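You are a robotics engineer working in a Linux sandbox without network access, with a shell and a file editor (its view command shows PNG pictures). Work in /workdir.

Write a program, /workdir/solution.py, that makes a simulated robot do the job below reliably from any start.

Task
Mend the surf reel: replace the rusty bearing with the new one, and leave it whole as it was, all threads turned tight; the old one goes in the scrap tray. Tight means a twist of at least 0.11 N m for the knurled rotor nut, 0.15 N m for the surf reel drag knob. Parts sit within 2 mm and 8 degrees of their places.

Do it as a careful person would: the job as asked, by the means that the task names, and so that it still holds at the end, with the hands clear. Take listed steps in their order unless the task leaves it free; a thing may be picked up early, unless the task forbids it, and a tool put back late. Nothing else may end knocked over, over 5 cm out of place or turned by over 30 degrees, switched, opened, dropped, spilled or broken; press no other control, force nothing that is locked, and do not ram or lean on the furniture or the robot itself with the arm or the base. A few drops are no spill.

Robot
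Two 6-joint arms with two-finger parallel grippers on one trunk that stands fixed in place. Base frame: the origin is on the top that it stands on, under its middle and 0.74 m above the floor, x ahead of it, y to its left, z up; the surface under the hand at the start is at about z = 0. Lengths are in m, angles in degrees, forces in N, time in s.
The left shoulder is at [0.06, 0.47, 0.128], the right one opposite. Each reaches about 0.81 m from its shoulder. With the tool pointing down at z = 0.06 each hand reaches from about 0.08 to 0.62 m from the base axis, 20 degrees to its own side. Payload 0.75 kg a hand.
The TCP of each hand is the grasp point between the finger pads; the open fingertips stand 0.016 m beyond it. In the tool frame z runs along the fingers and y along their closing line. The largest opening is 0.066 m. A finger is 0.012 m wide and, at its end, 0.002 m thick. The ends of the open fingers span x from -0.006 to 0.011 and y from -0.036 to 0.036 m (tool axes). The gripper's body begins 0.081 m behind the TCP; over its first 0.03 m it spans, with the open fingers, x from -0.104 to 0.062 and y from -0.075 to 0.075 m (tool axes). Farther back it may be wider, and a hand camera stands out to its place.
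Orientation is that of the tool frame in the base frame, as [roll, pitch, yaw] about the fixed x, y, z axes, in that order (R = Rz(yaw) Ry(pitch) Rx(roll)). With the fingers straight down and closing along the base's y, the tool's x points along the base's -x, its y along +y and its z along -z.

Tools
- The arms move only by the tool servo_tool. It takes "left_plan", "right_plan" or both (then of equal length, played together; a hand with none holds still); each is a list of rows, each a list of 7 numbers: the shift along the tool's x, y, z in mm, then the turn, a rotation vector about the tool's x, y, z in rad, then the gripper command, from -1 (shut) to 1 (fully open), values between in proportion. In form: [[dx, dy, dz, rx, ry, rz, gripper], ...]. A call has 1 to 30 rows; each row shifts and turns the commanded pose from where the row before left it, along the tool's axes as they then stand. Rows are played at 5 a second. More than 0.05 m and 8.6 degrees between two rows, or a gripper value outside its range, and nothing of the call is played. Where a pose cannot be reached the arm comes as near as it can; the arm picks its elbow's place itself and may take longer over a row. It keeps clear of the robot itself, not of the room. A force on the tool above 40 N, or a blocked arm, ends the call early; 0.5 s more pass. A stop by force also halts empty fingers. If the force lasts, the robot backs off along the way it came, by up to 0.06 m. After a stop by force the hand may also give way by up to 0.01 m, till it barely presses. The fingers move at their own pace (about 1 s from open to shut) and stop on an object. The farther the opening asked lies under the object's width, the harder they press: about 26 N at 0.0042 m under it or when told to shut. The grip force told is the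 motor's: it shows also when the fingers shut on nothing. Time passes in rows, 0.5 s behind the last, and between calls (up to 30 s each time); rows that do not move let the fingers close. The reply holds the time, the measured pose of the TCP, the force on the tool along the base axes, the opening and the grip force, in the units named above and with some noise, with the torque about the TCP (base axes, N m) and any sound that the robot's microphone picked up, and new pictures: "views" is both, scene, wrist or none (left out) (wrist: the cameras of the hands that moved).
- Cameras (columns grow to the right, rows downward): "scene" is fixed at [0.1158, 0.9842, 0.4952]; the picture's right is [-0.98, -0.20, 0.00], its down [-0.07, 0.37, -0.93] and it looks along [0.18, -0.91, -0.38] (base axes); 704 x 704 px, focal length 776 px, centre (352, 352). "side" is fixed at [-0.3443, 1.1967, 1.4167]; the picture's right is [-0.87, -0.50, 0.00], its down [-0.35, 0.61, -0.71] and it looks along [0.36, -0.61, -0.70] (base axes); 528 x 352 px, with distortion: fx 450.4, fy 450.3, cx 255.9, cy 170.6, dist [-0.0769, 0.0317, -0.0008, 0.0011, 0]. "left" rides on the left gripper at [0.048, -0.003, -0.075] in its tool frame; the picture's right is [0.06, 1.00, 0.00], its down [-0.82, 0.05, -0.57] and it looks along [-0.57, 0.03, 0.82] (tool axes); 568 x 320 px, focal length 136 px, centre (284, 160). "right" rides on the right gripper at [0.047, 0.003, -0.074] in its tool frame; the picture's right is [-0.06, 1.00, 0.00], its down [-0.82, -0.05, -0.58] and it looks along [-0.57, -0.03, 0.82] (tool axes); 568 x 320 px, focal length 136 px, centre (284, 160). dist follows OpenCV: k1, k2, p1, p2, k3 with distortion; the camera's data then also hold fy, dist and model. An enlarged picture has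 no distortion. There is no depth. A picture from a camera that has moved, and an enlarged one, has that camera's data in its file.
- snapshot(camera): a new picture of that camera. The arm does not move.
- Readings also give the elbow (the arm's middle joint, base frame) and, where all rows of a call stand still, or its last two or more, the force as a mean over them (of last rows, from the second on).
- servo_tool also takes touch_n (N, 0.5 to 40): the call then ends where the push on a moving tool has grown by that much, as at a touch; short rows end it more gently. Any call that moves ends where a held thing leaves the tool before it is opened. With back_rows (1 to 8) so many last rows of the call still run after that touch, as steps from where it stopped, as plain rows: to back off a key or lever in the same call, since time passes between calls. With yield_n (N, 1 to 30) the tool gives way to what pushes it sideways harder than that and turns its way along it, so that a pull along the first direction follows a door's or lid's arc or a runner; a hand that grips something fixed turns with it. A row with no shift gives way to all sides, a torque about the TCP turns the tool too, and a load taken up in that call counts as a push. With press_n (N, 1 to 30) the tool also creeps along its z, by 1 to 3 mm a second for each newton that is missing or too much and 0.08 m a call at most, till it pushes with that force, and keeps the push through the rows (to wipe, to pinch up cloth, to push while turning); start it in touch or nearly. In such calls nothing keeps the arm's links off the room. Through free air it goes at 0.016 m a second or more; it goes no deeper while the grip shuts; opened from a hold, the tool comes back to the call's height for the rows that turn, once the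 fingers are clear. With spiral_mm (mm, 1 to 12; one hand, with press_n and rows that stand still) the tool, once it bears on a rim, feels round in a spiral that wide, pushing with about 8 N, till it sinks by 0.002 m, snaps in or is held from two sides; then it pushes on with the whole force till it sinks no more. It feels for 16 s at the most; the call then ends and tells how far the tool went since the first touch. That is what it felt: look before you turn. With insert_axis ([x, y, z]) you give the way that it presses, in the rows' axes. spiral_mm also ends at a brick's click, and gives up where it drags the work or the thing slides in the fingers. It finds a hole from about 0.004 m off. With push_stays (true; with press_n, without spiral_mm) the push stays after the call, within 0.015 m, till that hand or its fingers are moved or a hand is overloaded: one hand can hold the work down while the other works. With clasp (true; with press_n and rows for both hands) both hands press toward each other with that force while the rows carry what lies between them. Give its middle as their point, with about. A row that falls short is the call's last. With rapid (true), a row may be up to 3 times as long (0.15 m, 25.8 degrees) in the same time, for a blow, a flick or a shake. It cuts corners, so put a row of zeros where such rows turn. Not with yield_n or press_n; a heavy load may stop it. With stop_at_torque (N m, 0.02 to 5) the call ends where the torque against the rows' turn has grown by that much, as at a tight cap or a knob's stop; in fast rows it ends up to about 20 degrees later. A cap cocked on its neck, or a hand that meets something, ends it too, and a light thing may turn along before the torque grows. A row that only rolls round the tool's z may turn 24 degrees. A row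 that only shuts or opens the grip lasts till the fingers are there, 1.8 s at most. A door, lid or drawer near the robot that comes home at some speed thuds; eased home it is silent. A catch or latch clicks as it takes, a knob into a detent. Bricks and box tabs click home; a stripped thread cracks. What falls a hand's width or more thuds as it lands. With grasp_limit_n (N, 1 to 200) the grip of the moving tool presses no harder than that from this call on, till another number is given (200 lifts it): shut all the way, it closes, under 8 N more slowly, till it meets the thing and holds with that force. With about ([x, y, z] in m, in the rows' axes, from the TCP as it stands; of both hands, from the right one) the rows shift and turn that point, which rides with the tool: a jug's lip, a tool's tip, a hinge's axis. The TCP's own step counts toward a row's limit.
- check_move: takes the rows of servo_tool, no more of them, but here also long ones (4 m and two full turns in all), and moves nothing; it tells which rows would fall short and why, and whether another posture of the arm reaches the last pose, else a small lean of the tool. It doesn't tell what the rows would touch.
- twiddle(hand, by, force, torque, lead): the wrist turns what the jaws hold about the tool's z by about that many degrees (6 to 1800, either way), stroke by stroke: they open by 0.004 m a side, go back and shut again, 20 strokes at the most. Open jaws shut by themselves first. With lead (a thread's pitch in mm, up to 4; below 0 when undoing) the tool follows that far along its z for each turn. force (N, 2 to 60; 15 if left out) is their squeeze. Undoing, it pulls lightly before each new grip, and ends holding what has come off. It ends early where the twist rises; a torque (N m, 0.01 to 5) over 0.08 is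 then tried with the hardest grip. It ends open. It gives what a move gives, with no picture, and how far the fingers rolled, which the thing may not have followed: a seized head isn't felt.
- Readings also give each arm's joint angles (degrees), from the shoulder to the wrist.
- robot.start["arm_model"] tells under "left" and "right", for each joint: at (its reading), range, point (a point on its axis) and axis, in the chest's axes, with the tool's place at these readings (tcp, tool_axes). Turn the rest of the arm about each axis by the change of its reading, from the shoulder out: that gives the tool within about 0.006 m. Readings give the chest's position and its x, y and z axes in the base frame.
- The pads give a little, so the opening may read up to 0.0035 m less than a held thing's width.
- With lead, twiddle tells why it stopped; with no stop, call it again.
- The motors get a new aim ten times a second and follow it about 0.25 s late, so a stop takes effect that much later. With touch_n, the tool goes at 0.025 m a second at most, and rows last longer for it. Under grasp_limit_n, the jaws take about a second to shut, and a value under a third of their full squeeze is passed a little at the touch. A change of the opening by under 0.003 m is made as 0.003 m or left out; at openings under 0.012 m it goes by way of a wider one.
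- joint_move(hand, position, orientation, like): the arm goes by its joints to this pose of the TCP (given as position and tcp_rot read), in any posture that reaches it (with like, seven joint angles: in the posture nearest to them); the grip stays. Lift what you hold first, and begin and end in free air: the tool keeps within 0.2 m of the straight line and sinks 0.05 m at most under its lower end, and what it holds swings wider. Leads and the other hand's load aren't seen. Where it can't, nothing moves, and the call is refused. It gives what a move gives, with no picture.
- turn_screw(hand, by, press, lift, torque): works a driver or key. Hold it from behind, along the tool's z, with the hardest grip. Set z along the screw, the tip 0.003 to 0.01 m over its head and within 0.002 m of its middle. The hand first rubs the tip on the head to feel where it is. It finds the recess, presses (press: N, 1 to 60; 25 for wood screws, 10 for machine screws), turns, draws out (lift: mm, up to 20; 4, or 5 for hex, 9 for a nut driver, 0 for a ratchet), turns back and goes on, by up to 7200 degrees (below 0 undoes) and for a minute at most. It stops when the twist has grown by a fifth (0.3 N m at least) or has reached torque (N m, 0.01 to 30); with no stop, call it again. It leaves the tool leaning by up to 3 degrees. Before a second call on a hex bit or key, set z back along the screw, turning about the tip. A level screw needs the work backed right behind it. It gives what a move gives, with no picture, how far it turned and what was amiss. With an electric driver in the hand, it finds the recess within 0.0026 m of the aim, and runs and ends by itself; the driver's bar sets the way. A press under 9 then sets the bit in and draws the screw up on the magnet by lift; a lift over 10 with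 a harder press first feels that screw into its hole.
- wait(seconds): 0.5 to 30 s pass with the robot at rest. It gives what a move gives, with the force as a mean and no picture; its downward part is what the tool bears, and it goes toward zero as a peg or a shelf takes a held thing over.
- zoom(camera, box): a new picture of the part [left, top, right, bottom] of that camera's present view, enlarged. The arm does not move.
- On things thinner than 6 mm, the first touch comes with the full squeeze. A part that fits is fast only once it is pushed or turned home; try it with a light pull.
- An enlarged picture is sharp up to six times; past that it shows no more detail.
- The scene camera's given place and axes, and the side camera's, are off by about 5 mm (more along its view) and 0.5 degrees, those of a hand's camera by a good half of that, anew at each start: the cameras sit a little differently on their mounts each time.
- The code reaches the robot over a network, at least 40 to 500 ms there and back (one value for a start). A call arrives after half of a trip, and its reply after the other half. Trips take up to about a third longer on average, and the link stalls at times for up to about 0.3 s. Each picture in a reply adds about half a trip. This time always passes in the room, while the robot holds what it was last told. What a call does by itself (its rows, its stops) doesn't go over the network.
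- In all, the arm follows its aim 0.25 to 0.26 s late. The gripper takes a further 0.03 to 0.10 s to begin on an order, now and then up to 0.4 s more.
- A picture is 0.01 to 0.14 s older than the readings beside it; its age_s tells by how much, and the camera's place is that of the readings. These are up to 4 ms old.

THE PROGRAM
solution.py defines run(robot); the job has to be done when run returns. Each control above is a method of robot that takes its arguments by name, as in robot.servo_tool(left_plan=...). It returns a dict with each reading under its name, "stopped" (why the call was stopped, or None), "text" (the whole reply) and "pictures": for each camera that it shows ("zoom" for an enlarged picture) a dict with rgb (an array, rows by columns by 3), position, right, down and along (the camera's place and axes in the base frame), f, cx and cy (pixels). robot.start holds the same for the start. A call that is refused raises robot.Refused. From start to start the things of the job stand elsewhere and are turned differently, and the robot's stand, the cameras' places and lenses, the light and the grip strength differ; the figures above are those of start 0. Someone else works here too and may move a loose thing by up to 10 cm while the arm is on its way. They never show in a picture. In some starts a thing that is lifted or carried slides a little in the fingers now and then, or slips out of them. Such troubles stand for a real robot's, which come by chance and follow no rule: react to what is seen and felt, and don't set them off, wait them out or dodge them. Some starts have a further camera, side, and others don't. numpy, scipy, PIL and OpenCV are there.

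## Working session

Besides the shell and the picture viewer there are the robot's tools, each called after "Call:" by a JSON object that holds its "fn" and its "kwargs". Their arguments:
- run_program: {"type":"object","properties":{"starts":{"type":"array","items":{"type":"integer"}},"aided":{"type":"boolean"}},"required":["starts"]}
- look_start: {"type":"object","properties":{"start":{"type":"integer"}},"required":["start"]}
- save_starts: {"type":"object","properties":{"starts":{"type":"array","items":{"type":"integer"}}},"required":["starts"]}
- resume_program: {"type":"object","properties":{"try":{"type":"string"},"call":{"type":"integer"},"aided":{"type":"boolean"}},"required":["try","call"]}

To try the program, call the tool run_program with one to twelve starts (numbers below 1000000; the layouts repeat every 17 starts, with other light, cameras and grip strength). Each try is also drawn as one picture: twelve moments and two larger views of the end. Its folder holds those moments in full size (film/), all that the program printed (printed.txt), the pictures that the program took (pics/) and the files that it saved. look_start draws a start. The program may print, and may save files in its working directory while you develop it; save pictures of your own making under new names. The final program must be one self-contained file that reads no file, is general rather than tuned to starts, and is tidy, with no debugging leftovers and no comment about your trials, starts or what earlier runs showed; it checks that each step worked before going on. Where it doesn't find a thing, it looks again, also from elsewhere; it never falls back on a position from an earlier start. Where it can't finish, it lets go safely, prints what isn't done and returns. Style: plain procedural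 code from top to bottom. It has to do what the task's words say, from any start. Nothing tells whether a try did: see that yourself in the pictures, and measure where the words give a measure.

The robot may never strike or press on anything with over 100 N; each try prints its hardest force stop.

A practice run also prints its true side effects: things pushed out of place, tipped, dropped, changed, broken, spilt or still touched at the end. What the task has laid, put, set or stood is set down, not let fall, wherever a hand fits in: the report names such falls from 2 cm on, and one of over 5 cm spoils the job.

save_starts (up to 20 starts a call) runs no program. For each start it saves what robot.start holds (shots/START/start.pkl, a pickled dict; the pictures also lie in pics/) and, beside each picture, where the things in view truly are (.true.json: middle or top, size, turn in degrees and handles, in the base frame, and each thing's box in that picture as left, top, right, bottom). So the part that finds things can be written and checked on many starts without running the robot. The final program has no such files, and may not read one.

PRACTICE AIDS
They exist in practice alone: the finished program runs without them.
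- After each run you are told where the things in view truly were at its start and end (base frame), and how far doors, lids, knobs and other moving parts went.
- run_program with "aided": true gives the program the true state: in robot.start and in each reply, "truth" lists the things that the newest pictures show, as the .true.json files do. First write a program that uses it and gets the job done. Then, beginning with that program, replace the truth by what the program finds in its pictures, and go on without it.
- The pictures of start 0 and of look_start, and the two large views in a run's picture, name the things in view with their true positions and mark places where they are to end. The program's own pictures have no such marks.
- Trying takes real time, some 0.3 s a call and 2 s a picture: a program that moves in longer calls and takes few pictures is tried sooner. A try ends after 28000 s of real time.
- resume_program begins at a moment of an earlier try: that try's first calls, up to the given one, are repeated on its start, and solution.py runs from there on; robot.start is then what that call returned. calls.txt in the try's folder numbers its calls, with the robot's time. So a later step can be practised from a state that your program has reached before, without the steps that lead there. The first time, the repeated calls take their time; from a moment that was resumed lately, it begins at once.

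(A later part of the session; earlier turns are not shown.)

```bash
cd /workdir && cat src/c_see.py src/e_parts.py
```

```text
# ---------------------------------------------------------------- pictures

RED, BLUE, GREY = np.array([1.0, 0, 0]), np.array([0, 0, 1.0]), np.ones(3) / 3
GREEN = np.array([0, 1.0, 0])
WOOD = np.array([0.245, 0, -0.34])    # log(channel / green)
TINTS = {   # least and most of log(red / green) and log(blue / green)
    'wood': ((0.12, -0.60), (0.46, -0.18)), 'grey': ((-0.2, -0.23), (0.23, 0.2)), 'blue': ((-9, 0.25), (-0.2, 9)),
    'red': ((0.45, -0.25), (9, 9)), 'brass': ((-9, -9), (9, -0.62))}


def camera_pose(picture):
    axes = np.c_[picture['right'], picture['down'], picture['along']]
    return frame(picture['position'], Rotation.from_matrix(axes).as_matrix())


def white_balance(picture):
    """The gains of the colour channels that give the table top its usual colour."""
    rgb = cv2.GaussianBlur(np.asarray(picture['rgb'], np.float32), (0, 0), 1.5)
    logs = np.log(rgb[tinted(rgb, 'wood')] + 8)
    return np.exp(WOOD - np.median(logs - logs[:, 1:2], 0)).astype(np.float32) if len(logs) > 2000 else np.float32(1)


def view_of(hand, picture):
    """A picture that the resting hand's camera took, with the camera's true pose."""
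    tool = tool_pose(hand)
    return SimpleNamespace(
        rgb=cv2.GaussianBlur(np.asarray(picture['rgb'], np.float32), (0, 0), 0.8) * hand.balance, joints=hand.joints,
        tool=tool, pose=tool @ hand.mount, f=picture['f'], centre=np.array([picture['cx'], picture['cy']]) - 0.5)


def project(view, points, pose=None):
    local = carry(inverse(view.pose if pose is None else pose), points)
    return view.centre + view.f * local[..., :2] / np.maximum(local[..., 2:], 0.005)


def look(hand, points=None, margin=5):
    """A new picture, enlarged round the points if there are any."""
    if points is None:
        return keep(hand, view_of(hand, hand.robot.snapshot(camera=hand.name)['pictures'][hand.name]))
    whole = hand.first_picture
    size = np.array(whole['rgb'].shape[1::-1])
    pixels = project(SimpleNamespace(pose=tool_pose(hand) @ hand.mount, f=whole['f'],
                                     centre=np.array([whole['cx'], whole['cy']])), points)
    low, high = np.clip(pixels.min(0) - margin, 0, size), np.clip(pixels.max(0) + margin, 0, size)
    half = size / 2 * np.clip(((high - low) / size).max(), 1 / 6, 1)
    middle = np.clip((low + high) / 2, half, size - half)
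    box = [int(round(v)) for v in (*(middle - half), *(middle + half))]
    return keep(hand, view_of(hand, hand.robot.zoom(camera=hand.name, box=box)['pictures']['zoom']))


def colours(view, pixels):
    """Colours at the pixels, NaN outside the picture."""
    flat = np.clip(pixels, -9999, 9999).astype(np.float32).reshape(-1, 2)
    grid = np.resize(flat, (len(flat) // 1024 + 1, 1024, 2))
    found = cv2.remap(view.rgb, grid, None, cv2.INTER_LINEAR, borderValue=(np.nan,) * 3)
    return found.reshape(-1, 3)[:len(flat)].reshape(*pixels.shape[:-1], 3)


def tinted(rgb, tint):
    logs = np.log(rgb + 8)
    shade = logs[..., ::2] - logs[..., 1:2]
    return ((shade > TINTS[tint][0]) & (shade < TINTS[tint][1])).all(-1)


def woodiness(rgb):
    return (rgb[..., 0] - rgb[..., 2]) / (rgb[..., 0] + rgb[..., 2] + 12)


def plan_view(view, middle, half, step):
    """The picture redrawn on the level plane through middle: rows along x, columns along y."""
    ticks = np.arange(-round(half / step), round(half / step) + 1) * step
    points = np.stack(np.meshgrid(ticks, ticks, [0.0], indexing='ij'), -1)[:, :, 0] + middle
    return colours(view, project(view, points)), points


def edge(points, along, rising, channel):
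    """Rows of an outline: a point, the edge's direction, the side where the channel is brighter, the channel."""
    return np.hstack(np.broadcast_arrays(np.asarray(points, float), along, rising, channel))


def ring_edge(middle, radius, count, sign, channel):
    """A level circle; sign 1 where it is brighter outside."""
    outward = circle(count)
    return edge(middle + radius * outward, np.cross(UP, outward), sign * outward, channel)


def edge_pixels(view, outline, camera):
    points = outline[:, :3]
    pixels = project(view, points, camera)
    along = project(view, points + 1e-5 * outline[:, 3:6], camera) - pixels
    normals = along[:, ::-1] * [-1, 1] / (np.linalg.norm(along, axis=1)[:, None] + 1e-12)
    rising = project(view, points + 1e-5 * outline[:, 6:9], camera) - pixels
    return pixels, normals * np.sign((rising * normals).sum(1))[:, None]


def nearest_edges(view, outline, pixels, normals, reach):
    """For each outline point, the distance along its normal to the best edge, and whether there is one."""
    steps = np.arange(-reach - 1, reach + 1.01, 0.5)
    profile = colours(view, pixels[:, None] + steps[:, None] * normals[:, None])
    profile = (profile * outline[:, None, 9:]).sum(2)
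    slope, steps = np.nan_to_num(profile[:, 2:] - profile[:, :-2], nan=-999), steps[1:-1]
    best = np.clip((slope * np.exp(-0.5 * (steps / reach) ** 2)).argmax(1), 1, len(steps) - 2)
    before, peak, after = (slope[np.arange(len(best)), best + k] for k in (-1, 0, 1))
    found = (peak > 3) & (peak >= before) & (peak >= after) & (before > -999) & (after > -999)
    return steps[best] + 0.25 * np.clip((before - after) / (before - 2 * peak + after - 1e-9), -2, 2), found


def fit_outline(view, outline, camera_at, spread, reaches, start=None, slack=1.0):
    """Fit the parameters of camera_at(parameters), the camera's pose in the outline's frame, to the edges.

    spread is how far each parameter is expected to lie from zero. Gives the parameters, which outline
    points lie on an edge, and the covariance of the parameters.
    """
    spread = np.array(spread, float)
    values = np.zeros(len(spread)) if start is None else start / spread
    for reach in reaches:
        pixels, normals = edge_pixels(view, outline, camera_at(values * spread))
        distance, found = nearest_edges(view, outline, pixels, normals, reach)
        slopes = np.transpose([((project(view, outline[:, :3], camera_at((values + step) * spread)) - pixels)
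                                * normals).sum(1) / 1e-3 for step in np.eye(len(spread)) * 1e-3])
        change = np.zeros(len(spread))
        for scale in np.geomspace(reach, max(reach / 8, 0.5), 8):
            weights = found / (1 + ((distance - slopes @ change) / scale) ** 2) ** 2 / max(scale, 1) ** 2
            normal = slopes.T @ (weights[:, None] * slopes) + np.eye(len(spread))
            change = np.linalg.solve(normal, slopes.T @ (weights * distance) - values)
        values = values + change
    return values * spread, found & (np.abs(distance - slopes @ change) < slack), np.linalg.inv(normal) * np.outer(spread, spread)


def contrast(view, outline, pixels, normals, reach):
    """How well edges stand at the pixels, for any number of leading axes."""
    sides = [(colours(view, pixels + k * reach * normals) * outline[:, 9:]).sum(-1) for k in (1, -1)]
    return np.tanh(np.nan_to_num(sides[0] - sides[1]) / 25).mean(-1)


def finger_outline(width):
    edges = []
    for side in (-1, 1):
        near = np.array([8.34 * MM, side * (width / 2 - 0.13 * MM), TIP])
        for start, way, lengths, rising in (
                (near + [0, side * 2.13 * MM, 0], [0.21, side * 0.417, -1], np.linspace(1, 14, 14), [1, 0, 0]),
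                (near, [-1, 0, 0], np.linspace(1.2, 8.6, 10), [0, -side, 0]),
                (near - [9.82 * MM, 0, 0], [-0.357, side * 0.1, -1], np.linspace(1.5, 30, 14), [0, -side, 0])):
            edges.append(edge(start + np.outer(lengths * MM, way), way, rising, GREY))
    return np.vstack(edges)


def fit_mount(hand):
    """The share of the open fingers' outline that is seen, and how the camera sits on the gripper by it."""
    outline = finger_outline(hand.width)
    view = look(hand, carry(tool_pose(hand), outline[:, :3]), 16)
    pixels, normals = edge_pixels(view, outline, hand.told_mount)
    shifts = np.array(list(itertools.product(range(-10, 11), range(-10, 11), range(-10, 11, 2)))) * MM
    scores = contrast(view, outline, project(view, outline[:, :3] - shifts[:, None], hand.told_mount), normals, 4)
    step, good, _ = fit_outline(view, outline, lambda s: nudged(hand.told_mount, s), [4 * MM] * 3 + [0.004] * 3,
                                (6, 4, 3, 3), np.r_[shifts[scores.argmax()], 0, 0, 0])
    log('mount', hand.name, (step[:3] / MM).round(1), np.degrees(step[3:]).round(2), good.mean().round(2))  # DEV
    draw(view, outline, nudged(hand.told_mount, step), good, 'mount')  # DEV
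    return good.mean(), nudged(hand.told_mount, step)


# ---------------------------------------------------------------- the parts

SHAFT_TOP = 166.3 * MM
BAIL_HEIGHT = 58 * MM    # over the rotor's foot


def new_part(name, tint, face, rings, tight=0.0, thread=0, **sizes):
    """Sizes are in mm, heights from the part's foot.

    face: radius and height of a circle that has the tint. rings: round edges as radius, height, height of the
    foot of the wall under them, 1 or -1 as the channel is brighter outside or inside, and the channel.
    seat: the foot's height on the reel; gate: the same where the bore meets what it fits on; thread: the degrees
    that it takes to screw it on. hold: the fingertips' height on the part; ahead: its axis before the TCP;
    width: what the opening reads when it is held.
    """
    sizes = {key: value * MM for key, value in {'pitch': 0, **sizes}.items()}
    return SimpleNamespace(
        name=name, tint=tint, face=np.array(face) * MM, tight=tight, thread=thread, wound=thread, state='reel', place=None,
        yaw=None, facing=None, leaning=False, first_height=None, misfit=False, stray=True,
        rings=[(*(np.array(ring[:3]) * MM), *ring[3:]) for ring in rings], **sizes)


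def reel_parts():
    brass, ruby = 0.5 * RED - BLUE, 0.35 * RED + BLUE - 1.35 * GREEN
    bearing = dict(seat=81, gate=137.4, height=9, radius=12, width=22.6, opening=34, hold=1.5, ahead=1.2)
    return SimpleNamespace(
        knob=new_part('drag knob', 'grey', (12, 7.7), [(16.03, 7.7, 7.7, -1, GREY)], tight=0.15, pitch=1, thread=1500,
                      seat=160, gate=166.3, height=18, radius=20, hold=12.5, width=6, opening=46, ahead=0.7),
        spool=new_part('spool', 'grey', (14, 41.8), [(19.9, 41.8, 41.8, 1, GREY), (28.93, 46, 46, -1, BLUE)],
                       seat=117.5, gate=142.8, height=48, radius=30, hold=37.5, width=56, opening=66, ahead=2),
        washer=new_part('shim washer', 'red', (6.6, 3.9), [(9.5, 3.9, 0, -1, ruby), (3.57, 3.9, 0, 1, ruby)],
                        seat=137, gate=166.3, height=4, radius=10, hold=0, width=17.7, opening=30, ahead=3.2),
        nut=new_part('rotor nut', 'brass', (8.8, 10), [(12.68, 9.2, 0.8, -1, brass)], tight=0.11, pitch=1.25, thread=2170,
                     seat=124, gate=137.4, height=10, radius=13, hold=3.5, width=23.7, opening=33, ahead=0.7),
        rotor=new_part('rotor', 'grey', (15, 41.4), [(22.7, 41.4, 41.4, -1, RED)],
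                       seat=82, gate=127.2, height=64, radius=56, hold=27, width=46.8, opening=55, ahead=2.5),
        old=new_part('rusty bearing', 'grey', (8.9, 8.7), [(10.4, 8.7, 8.7, 1, RED - BLUE), (7.4, 8.7, 8.7, -1, RED - BLUE)],
                     **bearing),
        new=new_part('new bearing', 'blue', (9, 8.7), [(10.47, 8.7, 8.7, 1, RED - BLUE), (7.47, 8.7, 8.7, -1, RED - BLUE)],
                     **bearing))


def ring_heights(ring, outward, eye):
    """A ring's edge shows at the foot of its wall where the wall faces the eye."""
    radius, top, foot, sign, _ = ring
    return np.where(sign * (eye @ outward.T - radius) < 0, foot, top)


def likeness(view, part, places):
    """How much the picture looks like the part standing at each of the places, from 0 to 1."""
    outward = circle(16)
    face = places[:, None] + part.face[0] * outward + part.face[1] * UP
    scores = tinted(colours(view, project(view, face)), part.tint).mean(1)
    likely = scores > 0.3
    steps = []
    for ring in part.rings:
        radius, _, _, sign, channel = ring
        rim = places[likely, None] + ring_heights(ring, outward, view.pose[:3, 3] - places[likely])[..., None] * UP
        outer, inner = (colours(view, project(view, rim + (radius + side * 1.3 * MM) * outward)) @ channel for side in (1, -1))
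        steps.append(np.tanh(np.nan_to_num(sign * (outer - inner)) / 25).mean(1))
    scores[likely] *= np.mean(steps, 0) if likely.any() else 0
    return scores * likely


def fit_part(view, part, place, depth, pivot=None):
    """The part's foot, its tilt about the pivot axis and the share of its rings that is seen there."""
    outline = []
    for ring in part.rings:
        count = min(48, int(5 * ring[0] / MM))
        outline.append(ring_edge(np.zeros(3), ring[0], count, *ring[3:]))
        outline[-1][:, 2] = ring_heights(ring, circle(count), view.pose[:3, 3] - place)
    outline = np.vstack(outline)
    top = part.face[1] * UP
    pivot = np.zeros(3) if pivot is None else pivot

    def pose(step):
        return frame(place + top + step[:3], turned(step[3] * pivot)) @ frame(-top)

    scale = view.f * MM / carry(inverse(view.pose), place + top)[2]    # pixels in a mm
    fits = [fit_outline(view, outline, lambda s: inverse(pose(s)) @ view.pose, [3 * MM, 3 * MM, depth, 0.05],
                        np.maximum(scale * np.array(reaches), 3), slack=max(1, 0.25 * scale))
            for reaches in ((1.8, 1.2, 0.7, 0.5), (3.5, 2.5, 1.8, 1.2, 0.7, 0.5))]
    step, good, _ = fits[int(fits[1][1].mean() > fits[0][1].mean() + 0.05)]
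    draw(view, outline, inverse(pose(step)) @ view.pose, good, part.name.split()[-1])  # DEV
    return pose(step)[:3, 3], np.degrees(step[3]), good.mean()


def grid_round(middle, radius, step, heights=(0.0,)):
    ticks = np.arange(-round(radius / step), round(radius / step) + 1) * step
    places = np.stack(np.meshgrid(ticks, ticks, heights), -1).reshape(-1, 3)
    return middle + places[np.linalg.norm(places[:, :2], axis=1) <= radius + 1e-6]


def around(part, place, margin=0.0):
    """Points that a picture of the part has to show."""
    return place + part.face[1] * UP + (part.radius + margin) * circle(8)


def measure(view, part, places, depth=3 * MM, pivot=None, least=0.45):
    """Where among the places the part stands, and its tilt; None if it isn't there."""
    scores = likeness(view, part, places)
    if scores.max() < 0.45 * least:
        log('no', part.name, getattr(view, 'n', 0), scores.max().round(2))  # DEV
        return None
    place, tilt, share = fit_part(view, part, places[scores.argmax()], depth, pivot)
    log('measure', part.name, getattr(view, 'n', 0), 'like %.2f share %.2f' % (scores.max(), share), (place / MM).round(1), round(tilt, 1))  # DEV
    return SimpleNamespace(place=place, tilt=tilt) if share >= least else None


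def specks(view, part, places):
    """The few places where something of the part's size lies on bare table."""
    inner, outer = (tinted(colours(view, project(view, places[:, None] + ring)), 'wood').mean(1) for ring in (
        0.6 * part.radius * circle(8) + part.face[1] * UP, (part.radius + part.height + 6 * MM) * circle(12)))
    scores, found = (1 - inner) * outer ** 2, []
    while len(found) < 3 and scores.max() > 0.55:
        found.append(places[scores.argmax()])
        scores[np.linalg.norm(places - found[-1], axis=1) < 0.03] = 0
    return found


def wing_heading(view, place):
    """The direction of the knob's wing, the darkest line across it."""
    angles = np.arange(0, 180, 1.0)
    lines = np.array([[along, across, 17] for along in np.linspace(-14, 14, 15) for across in (-1, 0, 1)]) * MM
    points = place + np.array([lines @ yawed(angle).T for angle in angles])
    shade = np.nanmean(np.log(colours(view, project(view, points)) @ GREY + 8), 1)
    return heading(np.maximum(shade.min() + 0.35 * np.ptp(shade) - shade, 0) @ circle(180)) / 2


def bail_heading(view, place):
    """The direction from the rotor's axis to the middle of its gold bail, or None."""
    outward = circle(180)
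    points = place + BAIL_HEIGHT * UP + np.arange(38, 60, 0.5)[None, :, None] * MM * outward[:, None]
    yellow = np.nan_to_num(np.log(colours(view, project(view, points)) + 8) @ (GREEN - BLUE))
    gold = (yellow.max(1) > 0.52) & (yellow.max(1) - np.median(yellow, 1) > 0.15)
    under = np.array([np.roll(gold, 38 - middle)[:77].sum() for middle in range(180)])
    log('bail', under.max(), gold.sum(), round(heading((under == under.max()) @ outward), 1))  # DEV
    return heading((under == under.max()) @ outward) if under.max() > 45 else None


def reel_in(view, middle):
    """The foot of the reel's shaft, from the bright lip of its spool, or None."""
    places = grid_round(np.r_[middle[:2], 164 * MM], 0.15, 2.5 * MM)
    lip, inside, outside = (colours(view, project(view, places[:, None] + radius * MM * circle(16))) @ BLUE
                            for radius in (26.3, 19, 34))
    scores = np.tanh(np.nan_to_num(lip - np.maximum(inside, outside)) / 40).mean(1)
    log('reel', view.n, np.sort(scores)[[-1, -30]].round(2), places[scores.argmax()])  # DEV
    return places[scores.argmax()] * [1, 1, 0] if scores.max() > 0.55 else None


def tray_in(view, middle):
    """The pose of the scrap tray, x along its length, or None."""
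    rgb, points = plan_view(view, np.r_[middle[:2], 0.02], 0.32, 2 * MM)
    red = cv2.morphologyEx(tinted(rgb, 'red').astype(np.uint8), cv2.MORPH_CLOSE, np.ones((3, 3)))
    for contour in cv2.findContours(red, cv2.RETR_EXTERNAL, cv2.CHAIN_APPROX_SIMPLE)[0]:
        corners = points[0, 0, :2] + cv2.boxPoints(cv2.minAreaRect(contour))[:, ::-1] * 2 * MM
        short, long = sorted(np.diff(corners[:3], axis=0), key=np.linalg.norm)
        if 0.075 < np.linalg.norm(short) < 0.105 and 0.1 < np.linalg.norm(long) < 0.135:
            log('tray', view.n, corners.mean(0), np.linalg.norm([short, long], axis=1), round(heading(long)))  # DEV
            return frame([*corners.mean(0), 0], yawed(heading(long)))
    return None
```

```bash
cd /workdir && cat src/f_plan.py src/g_look.py
```

```text
# ---------------------------------------------------------------- room to move

LOW, TRAVEL, HIGH = 0.095, 0.245, 0.34    # TCP heights: at work on the table, and for going across
TALL = 0.27                               # the height taken for big unknown things
CELL = 0.01
MAP = np.stack(np.meshgrid(np.arange(-0.1, 0.8, CELL), np.arange(-0.8, 0.8, CELL), [0.0], indexing='ij'), -1)[:, :, 0]
TRAY_HALF, TRAY_FLOOR = (55 * MM, 42.5 * MM), 4 * MM
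PAD_MIDDLE = 3.4 * MM
LEANS = (-15, 15, -30, 30, -38)
STAND_BARS = np.array([    # from x, y to x, y, radius, top and underside: body, shaft, stem, post, axle, crank and its grip
    [0, 0, 0, 0, 25, 90, 0], [0, 0, 0, 0, 6, 168, 0], [15, 0, 108, 0, 12, 112, 0], [122, 0, 122, 0, 20, 140, 0],
    [0, 30, 0, -42, 9, 73, 54], [0, -42, -46, -55, 7, 93, 56], [-47, -58, -49, -90, 14, 106, 74]]) * MM
BACK_OFF = frame([0, 0, -0.06])    # the tool comes to the table and leaves it along its own axis


def block(pose, half=(0, 0), radius=0.0, top=0.0, underside=0.0):
    """An obstacle: a box with rounded corners."""
    return SimpleNamespace(into=inverse(pose), half=half, radius=radius, top=top, underside=underside or -1)


def distance_to(obstacle, points):
    """The level distance from the obstacle's side, 0 or less over it."""
    return np.linalg.norm(np.maximum(np.abs(carry(obstacle.into, points)[..., :2]) - obstacle.half, 0), axis=-1) - obstacle.radius


def plate_block(job):
    return block(job.stand @ frame([*PLATE.mean(0), 0]), np.ptp(PLATE, axis=0) / 2, 0, PLATE_TOP + 2 * MM)


def part_blocks(job, but):
    return [block(frame(part.place), radius=part.radius, top=part.place[2] + part.height)
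            for part in vars(job.parts).values() if part is not but and part.state in ('reel', 'table')]


def obstacles(job, but=None):
    blocks = [block(frame(), radius=0.055, top=0.075), block(frame(), radius=0.025, top=1), plate_block(job)]
    for x0, y0, x1, y1, *sizes in STAND_BARS:
        bar = frame([(x0 + x1) / 2, (y0 + y1) / 2, 0], yawed(heading([x1 - x0, y1 - y0])))
        blocks.append(block(job.stand @ bar, (np.hypot(x1 - x0, y1 - y0) / 2, 0), *sizes))
    if job.tray is not None:
        length, width = TRAY_HALF
        blocks += [block(job.tray @ frame([side * length, 0, 0]), (0, width), 2 * MM, 24 * MM) for side in (-1, 1)]
        blocks += [block(job.tray @ frame([0, side * width, 0]), (length, 0), 2 * MM, 24 * MM) for side in (-1, 1)]
    return blocks + part_blocks(job, but)


def in_tray(job, points):
    return distance_to(block(job.tray, TRAY_HALF), points) <= 0 if job.tray is not None else np.zeros(points.shape[:-1], bool)


def on_map(layer, points):
    cells = np.clip(np.round((points[..., :2] - MAP[0, 0, :2]) / CELL).astype(int), 0, np.array(layer.shape) - 1)
    return layer[cells[..., 0], cells[..., 1]]


def distances(cells):
    return cv2.distanceTransform((~cells).astype(np.uint8), cv2.DIST_L2, 5) * CELL - CELL / 2


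def bare_cells(view):
    """The cells of the map where the picture shows the table, above the fingers."""
    pixels = project(view, MAP)
    return tinted(colours(view, pixels), 'wood') & (pixels[..., 1] < project(view, carry(view.tool, [8 * MM, 0, TIP]))[1] - 4)


def draw_map(job, bare):
    """Big patches that are neither table nor something known count as tall."""
    known = np.min([distance_to(obstacle, MAP) for obstacle in obstacles(job)], 0) < 0.025
    unknown = ~bare & ~known & ~in_tray(job, MAP) & (MAP[..., 0] > 0.08)
    tall = cv2.morphologyEx(unknown.astype(np.uint8), cv2.MORPH_OPEN, np.ones((5, 5))) > 0
    job.to_tall, job.to_clutter = distances(tall), distances(~bare)
    cv2.imwrite('map.png', cv2.resize(np.dstack([known, bare, tall]).astype(np.uint8)[::-1, ::-1] * 200, None, fx=5, fy=5, interpolation=0))  # DEV


def lattice(*ranges):
    ticks = [np.linspace(low, high, int((high - low) / 14) + 2) for low, high in ranges]
    return np.stack(np.meshgrid(*ticks), -1).reshape(-1, 3) * MM


def gripper_points(width):
    """Points all over the hand, in the tool's frame: rail, housing, camera, wrist and fingers."""
    body = [lattice((-35, 35), (-76, 76), (-108, -78)), lattice((-106, -25), (-26, 26), (-138, -82)),
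            lattice((35, 64), (-12, 12), (-92, -64)), lattice((-35, 35), (-35, 35), (-230, -120))]
    corners = [([x0, side * (width / MM / 2 + y0), 16], [x1, side * (width / MM / 2 + y1), -40])
               for side in (-1, 1) for x0, x1 in ((-1.5, -22), (3.4, 3), (8.3, 28)) for y0, y1 in ((0, 0), (2, 28))]
    return np.vstack(body + [np.linspace(tip, root, 7) * MM for tip, root in corners])


def clearance(job, points, but, rising=False):
    """How far sets of points keep from everything known, where they are or on their way straight up."""
    heights = points[..., 2]
    least = np.maximum(on_map(job.to_tall, points), heights - TALL)
    for obstacle in obstacles(job, but):
        beyond = heights - obstacle.top if rising else np.maximum(heights - obstacle.top, obstacle.underside - heights)
        least = np.minimum(least, np.maximum(distance_to(obstacle, points), beyond))
    return least.min(-1)


def hover(part, pose):
    """Where the tool waits before it goes down to the pose."""
    return shifted(pose @ frame([0, 0, -15 * MM]), (part.height - part.hold + 10 * MM) * UP)


def room_for(job, hand, part, pose):
    """The clearance of hand and forearm at the pose and above it; -1 if the arm can't take it."""
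    joints = posture_for(hand, pose) if stretch(hand, pose) < REACH - 4 * MM else None
    if joints is None or (np.abs(joints - hand.limits.mean(1)) > np.ptp(hand.limits, axis=1) / 2 - np.radians(6)).any():
        return -1
    pivots = forward(hand, joints)[2]
    forearm = (np.linspace(pivots[2], pivots[4], 20)[:, None] + 0.025 * circle(6) - 0.03 * UP).reshape(-1, 3)
    points, stops = gripper_points(part.opening), (pose, hover(part, pose))
    return min(clearance(job, np.vstack([forearm] + [carry(stop, points) for stop in stops]), part),
               clearance(job, np.vstack([carry(stop @ BACK_OFF, points) for stop in stops]), part, rising=True))


def best_pose(job, hand, part, choices, least):
    """Of the choices (pose, yaw, lean), the one with room enough that is nearest to the way the hand works."""
    choices = [choice for choice in choices if stretch(hand, choice[0]) < REACH]
    if not choices:
        return None
    points = gripper_points(part.opening)
    rooms = clearance(job, np.array([carry(pose, points) for pose, _, _ in choices]), part)
    costs = np.array([abs(lean) * MM + abs(wrapped(yaw - working_yaw(job, hand))) / 30 * MM for _, yaw, lean in choices])
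    for index in np.argsort(costs - np.minimum(rooms, 20 * MM)):
        if rooms[index] >= least and room_for(job, hand, part, choices[index][0]) >= least:
            return choices[index]
    return None


def working_yaw(job, hand):
    """The tool's yaw at the reel: across the stand, looking away from the hand's own side."""
    return heading(job.stand[:3, 0]) + (90 if hand.name == 'right' else -90)


def leaning(yaw, lean):
    return downward(yaw) @ turned([0, np.radians(lean), 0])


def grip_pose(part, place, yaw, lean=0):
    tips = place + (part.hold + 4.9 * MM * abs(np.sin(np.radians(lean)))) * UP
    return frame(tips, leaning(yaw, lean)) @ frame([-(PAD_MIDDLE if lean else part.ahead), 0, -TIP])


def plan_grip(job, hand, part, place, leans, least=6 * MM):
    yaws = range(0, 360, 15) if part.yaw is None or place is not part.place else (part.yaw, part.yaw + 180)
    return best_pose(job, hand, part, [(grip_pose(part, place, yaw, lean), yaw, lean) for yaw in yaws for lean in leans], least)


def plan_release(job, hand, part, place, leans=(0,), least=12 * MM):
    return best_pose(job, hand, part, [(frame(place, leaning(yaw, lean)) @ inverse(hand.hold), yaw, lean)
                                       for yaw in range(0, 360, 15) for lean in leans], least)


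def bare_spots(job, part, limits):
    """Places with room for the part within the limits (hand, reach), the handiest first."""
    spots = MAP.reshape(-1, 3)
    space = np.minimum(job.to_clutter.ravel() + 5 * MM, np.min([distance_to(obstacle, spots) for obstacle in obstacles(job, part)], 0))
    for other in part_blocks(job, part):
        space = np.minimum(space, distance_to(other, spots) - 15 * MM * (other.top < 0.08))
    fit, costs = (space > part.radius + 20 * MM) & (spots[:, 0] > 0.105), np.linalg.norm(spots - job.axis, axis=1)
    for hand, limit in limits:
        reach = np.linalg.norm((spots - hand.pivots[1])[:, :2], axis=1)
        fit &= (reach > 0.22) & (reach < limit)
        costs += 2 * np.maximum(reach - 0.45, 0) + np.maximum(0.14 - spots[:, 0], 0)
    kept_clear = [other.place for other in vars(job.parts).values() if other.state == 'table' and other.stray and other is not part]
    if limits[0][0] is limits[1][0] and job.handover is not None:
        kept_clear.append(job.handover)
    for place in kept_clear:
        costs += 5 * np.maximum(0.13 + part.radius - np.linalg.norm(spots - place, axis=1), 0)
    return spots[fit][np.argsort(costs[fit])][:500]


def handover_spot(job):
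    """A place where either hand can take a bearing upright once the reel is stripped, or None."""
    hands, part = (job.left, job.right), job.parts.new
    job = SimpleNamespace(**{**vars(job), 'parts': SimpleNamespace(new=part)})
    return next((spot for spot in bare_spots(job, part, [(hand, 0.585) for hand in hands])
                 if all(plan_grip(job, hand, part, spot, (0,), 14 * MM) for hand in hands)), None)


def free_spot(job, hand, part, taker):
    """A place where the hand can set the part down and the taker can take it, and the hand's pose there; or None."""
    ways = [(0.585, (0,))] + ([(0.68, LEANS[:4])] if part is job.parts.old else [])
    for limit, leans in ways:
        for spot in bare_spots(job, part, [(hand, 0.72 if part.leaning else 0.585), (taker, limit)]):
            plan = plan_release(job, hand, part, spot)
            if plan and plan_grip(job, taker, part, spot, leans, 12 * MM):
                return spot, plan[0]
    return None


def withdraw(hand, height):
    """Take the tool up to the height, a low one first along its own axis."""
    start = tool_pose(hand)
    if start[2, 3] < LOW:
        start = start @ BACK_OFF
        move(hand, start, 0.015, 0)
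    if start[2, 3] < height - 0.01:
        move(hand, shifted(start, (height - start[2, 3]) * UP), 0.025, 0)


def travel(job, hand, goal):
    """Go up, across and down to the goal."""
    start = tool_pose(hand)
    way = gap(start, within_reach(hand, goal))
    if np.linalg.norm(way[:2]) > 8 * MM or np.linalg.norm(way[3:]) > np.radians(10):
        height = HIGH if on_map(job.to_tall, np.linspace(start[:3, 3], goal[:3, 3], 30)).min() < 0.13 else TRAVEL
        entry = goal @ BACK_OFF if goal[2, 3] < LOW else goal
        withdraw(hand, height)
        if entry[2, 3] < height - 0.01:
            move(hand, shifted(entry, (height - entry[2, 3]) * UP))
        if goal[2, 3] < LOW:
            move(hand, entry, 0.025)
    move(hand, goal, 0.02)
# ---------------------------------------------------------------- finding things

LOOKOUT = 0.205    # the TCP's height for a look at the shaft


def new_job(robot):
    right, left = new_hand(robot, 'right'), new_hand(robot, 'left')
    job = SimpleNamespace(right=right, left=left, active=left, worker=right, parts=reel_parts(), stand=None, tray=None,
                          axis=None, axis_marks=[], bail=None, handover=None,
                          to_tall=np.zeros(MAP.shape[:2]), to_clutter=None)
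    job.parts.new.state = 'lost'
    return job


def park(job, hand):
    travel(job, hand, frame([0.3, hand.pivots[1, 1], HIGH], downward(0)))


def viewpoint(hand, middle, height):
    """The place nearest to above the middle where the hand is at ease."""
    shoulder, side = hand.pivots[1] * [1, 1, 0], np.sign(hand.pivots[1, 1])
    out = np.array([max(middle[0], 0.16), side * np.clip(side * middle[1], -0.15, 0.7), 0]) - shoulder
    return shoulder + out * np.clip(np.linalg.norm(out), 0.22, 0.49) / np.linalg.norm(out) + height * UP


def search(job, hand, near, sight, name):
    """Look for something from above, first where it is expected and then farther round."""
    for middle in near * [1, 1, 0] + np.r_[np.zeros((1, 3)), 0.17 * circle(6), 0.32 * circle(10)]:
        eye = viewpoint(hand, middle, TRAVEL)
        if middle[0] < 0 or np.linalg.norm((eye - middle)[:2]) > 0.3:
            continue
        eye[2] = HIGH if on_map(job.to_tall, eye) < 0.13 else TRAVEL
        for turn in (0, 120, -120):
            try:
                travel(job, hand, frame(eye, downward(heading(eye - hand.pivots[1]) + turn)))
            except Setback:
                if hand.load and not holding(hand):
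                    raise
                continue
            found = sight(look(hand, middle + 0.14 * circle(8) if job.stand is not None else None), middle)
            if found is not None:
                return found
    raise GiveUp('the %s is not to be found' % name)


def prepare(job, hand):
    """Open the hand and find how its camera sits."""
    set_width(hand, FULL_WIDTH)
    fits = []
    for across in (0.37, 0.3, 0.44):
        travel(job, hand, frame([0.3, np.sign(hand.pivots[1, 1]) * across, HIGH], downward(0)))
        fits.append(fit_mount(hand))
        share, hand.mount = max(fits, key=lambda fit: fit[0])
        if share > 0.93:
            break
    if share < 0.7:
        raise GiveUp('the %s camera does not show the fingers' % hand.name)


def sight_stand(job, hand, rough, yaws):
    """A view of the stand from above, and the camera's pose in the stand's frame."""
    tops = [reel_top_outline()] if job.parts.knob.state == 'reel' else []
    for turn in (180, 90, -90, 0):
        goal = frame(viewpoint(hand, carry(rough, [0.05, 0, 0]), 0.26), downward(heading(rough[:3, 0]) + turn))
        travel(job, hand, goal)
        settle(hand, goal, 4 * MM, 6 * MM, 2)
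        view, camera = first_sight(hand, rough, yaws, tops)
        if camera is not None:
            return view, camera
    raise Setback('the %s hand cannot make out the stand' % hand.name)


def employ(job, hand):
    """Make this the hand that moves, with the other one out of the way."""
    if job.active is not hand:
        park(job, job.active)
        job.active = hand
        set_width(hand, FULL_WIDTH)
    if job.stand is not None and not hand.located:
        prepare(job, hand)
        view, camera = sight_stand(job, hand, job.stand, [heading(job.stand[:3, 0])])
        if not adopt(hand, view, job.stand @ camera):
            raise Setback('the %s hand does not know where it is' % hand.name)
        log('offsets', hand.name, np.degrees(hand.offsets).round(2))  # DEV


def to_lookout(job, turn=0):
    hand = job.worker
    employ(job, hand)
    goal = frame(job.axis + LOOKOUT * UP, downward(working_yaw(job, hand) + turn))
    travel(job, hand, goal)
    settle(hand, goal, 1.2 * MM, 2 * MM, 1)


def find_reel(job):
    """Find the stand, choose the hand that works at it and correct that hand's pose there."""
    job.stand, job.left.located = None, False
    employ(job, job.right)
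    prepare(job, job.right)
    rough = frame(search(job, job.right, np.array([0.26, -0.08, 0]), reel_in, 'reel'))
    seen = [(job.right, *sight_stand(job, job.right, rough, range(0, 360, 4)))]
    stand = place_stand(*seen[0])
    if stretch(job.right, frame(stand[:3, 3] + 0.225 * UP, downward(0))) > REACH:
        employ(job, job.left)
        prepare(job, job.left)
        seen.append((job.left, *sight_stand(job, job.left, stand, [heading(stand[:3, 0])])))
        stand = place_stand(*seen[1])
    for hand, view, camera in seen:
        adopt(hand, view, stand @ camera)
        log('offsets', hand.name, np.degrees(hand.offsets).round(2))  # DEV
    job.stand, job.axis, job.worker = stand, stand[:3, 3], seen[-1][0]
    for part in vars(job.parts).values():
        part.place = job.axis + part.seat * UP
    for _ in range(2):
        to_lookout(job)
        if not locate(job.worker, stand):
            raise Setback('the stand is not where it seemed to be')
    log('stand', stand[:3, 3], heading(stand[:3, 0]), job.worker.name, np.degrees(job.worker.offsets).round(2))  # DEV


def loose_part_in(job, part, view, middle, radius):
    """Where on the table, the plate or the tray the picture shows the part, or None."""
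    places = grid_round(middle * [1, 1, 0], radius, 2 * MM)
    places[:, 2] = np.where(distance_to(plate_block(job), places) <= 0, PLATE_TOP, TRAY_FLOOR * in_tray(job, places))
    free = np.linalg.norm((places - job.axis)[:, :2], axis=1) > 0.025
    for other in part_blocks(job, part):
        free &= (distance_to(other, places) > -0.5 * other.radius) | (other.top > 0.08)
    seen = measure(view, part, places[free], depth=2 * MM, least=0.6)
    sight = places + (view.pose[:3, 3] - places) * 0.09 / view.pose[2, 3]
    free &= np.min([distance_to(obstacle, sight) for obstacle in obstacles(job, part) if obstacle.top > 0.08], 0) > 8 * MM
    for speck in specks(view, part, places[free]):
        seen = seen or measure(look(job.active, around(part, speck, 15 * MM)), part, grid_round(speck, 12 * MM, 1.5 * MM),
                               depth=2 * MM, least=0.6)
    return seen and seen.place


def survey(job):
    """Look all round from above the reel, for bare table, the tray and the new bearing."""
    hand, new, bare = job.worker, job.parts.new, np.zeros(MAP.shape[:2], bool)
    ahead = heading(job.axis - hand.pivots[1])
    for turn in range(150, -151, -50):
        move(hand, frame(job.axis + TRAVEL * UP, downward(ahead + turn)))
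        view = look(hand)
        bare |= bare_cells(view)
        if job.tray is None:
            job.tray = tray_in(view, job.axis)
        if new.state == 'lost':
            place = loose_part_in(job, new, view, job.axis, 0.3)
            if place is not None:
                new.state, new.place = 'table', place
    draw_map(job, bare)
    if job.tray is None:
        job.tray = search(job, hand, job.axis, tray_in, 'scrap tray')
    if new.state == 'lost':
        find_on_table(job, new)
    draw_map(job, bare)
    job.handover = handover_spot(job)
    log('handover', job.handover)  # DEV


def find_on_table(job, part):
    if job.active.load is None and job.active.located:
        employ(job, min((job.active, job.right, job.left), key=lambda hand: max(
            np.linalg.norm((part.place - hand.pivots[1])[:2]), 0.62)))
    set_width(job.active, FULL_WIDTH)
    part.place = search(job, job.active, part.place, lambda view, middle: loose_part_in(job, part, view, middle, 0.15), part.name)
    part.state, part.wound, part.stray = 'table', 0, True


def inspect(job, hand, part, places):
    """Measure the part among the places, and which way it faces where that matters; False if it isn't there."""
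    view = look(hand, np.vstack([around(part, corner, 4 * MM) for corner in (places.min(0), places.max(0))]))
    seen = measure(view, part, places)
    if seen is None:
        return False
    part.place = seen.place
    if part is job.parts.knob:
        part.yaw = wing_heading(view, part.place)
    if part is job.parts.rotor:
        bail = bail_heading(look(hand, part.place + BAIL_HEIGHT * UP + 0.06 * circle(8)), part.place)
        part.yaw = part.yaw if bail is None else bail - 90
        return part.yaw is not None
    return True


def look_at_shaft(job, part):
    """Whether the part is on the shaft, at whatever height."""
    places = grid_round(job.axis, 2 * MM, 1 * MM, np.arange(part.seat - 3 * MM, part.gate + 3 * MM, 2 * MM))
    for turn in (0, 30):
        to_lookout(job, turn)
        if inspect(job, job.worker, part, places):
            return True
    return False


def whereabouts(job, part):
    """Find a part again that is not where it was."""
    near = part.place
    if near[2] > 0.05 and np.linalg.norm((near - job.axis)[:2]) < 0.03:
        employ(job, job.worker)
        set_width(job.worker, part.opening)
        if look_at_shaft(job, part):
            part.state = 'reel'
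            return
    find_on_table(job, part)
```

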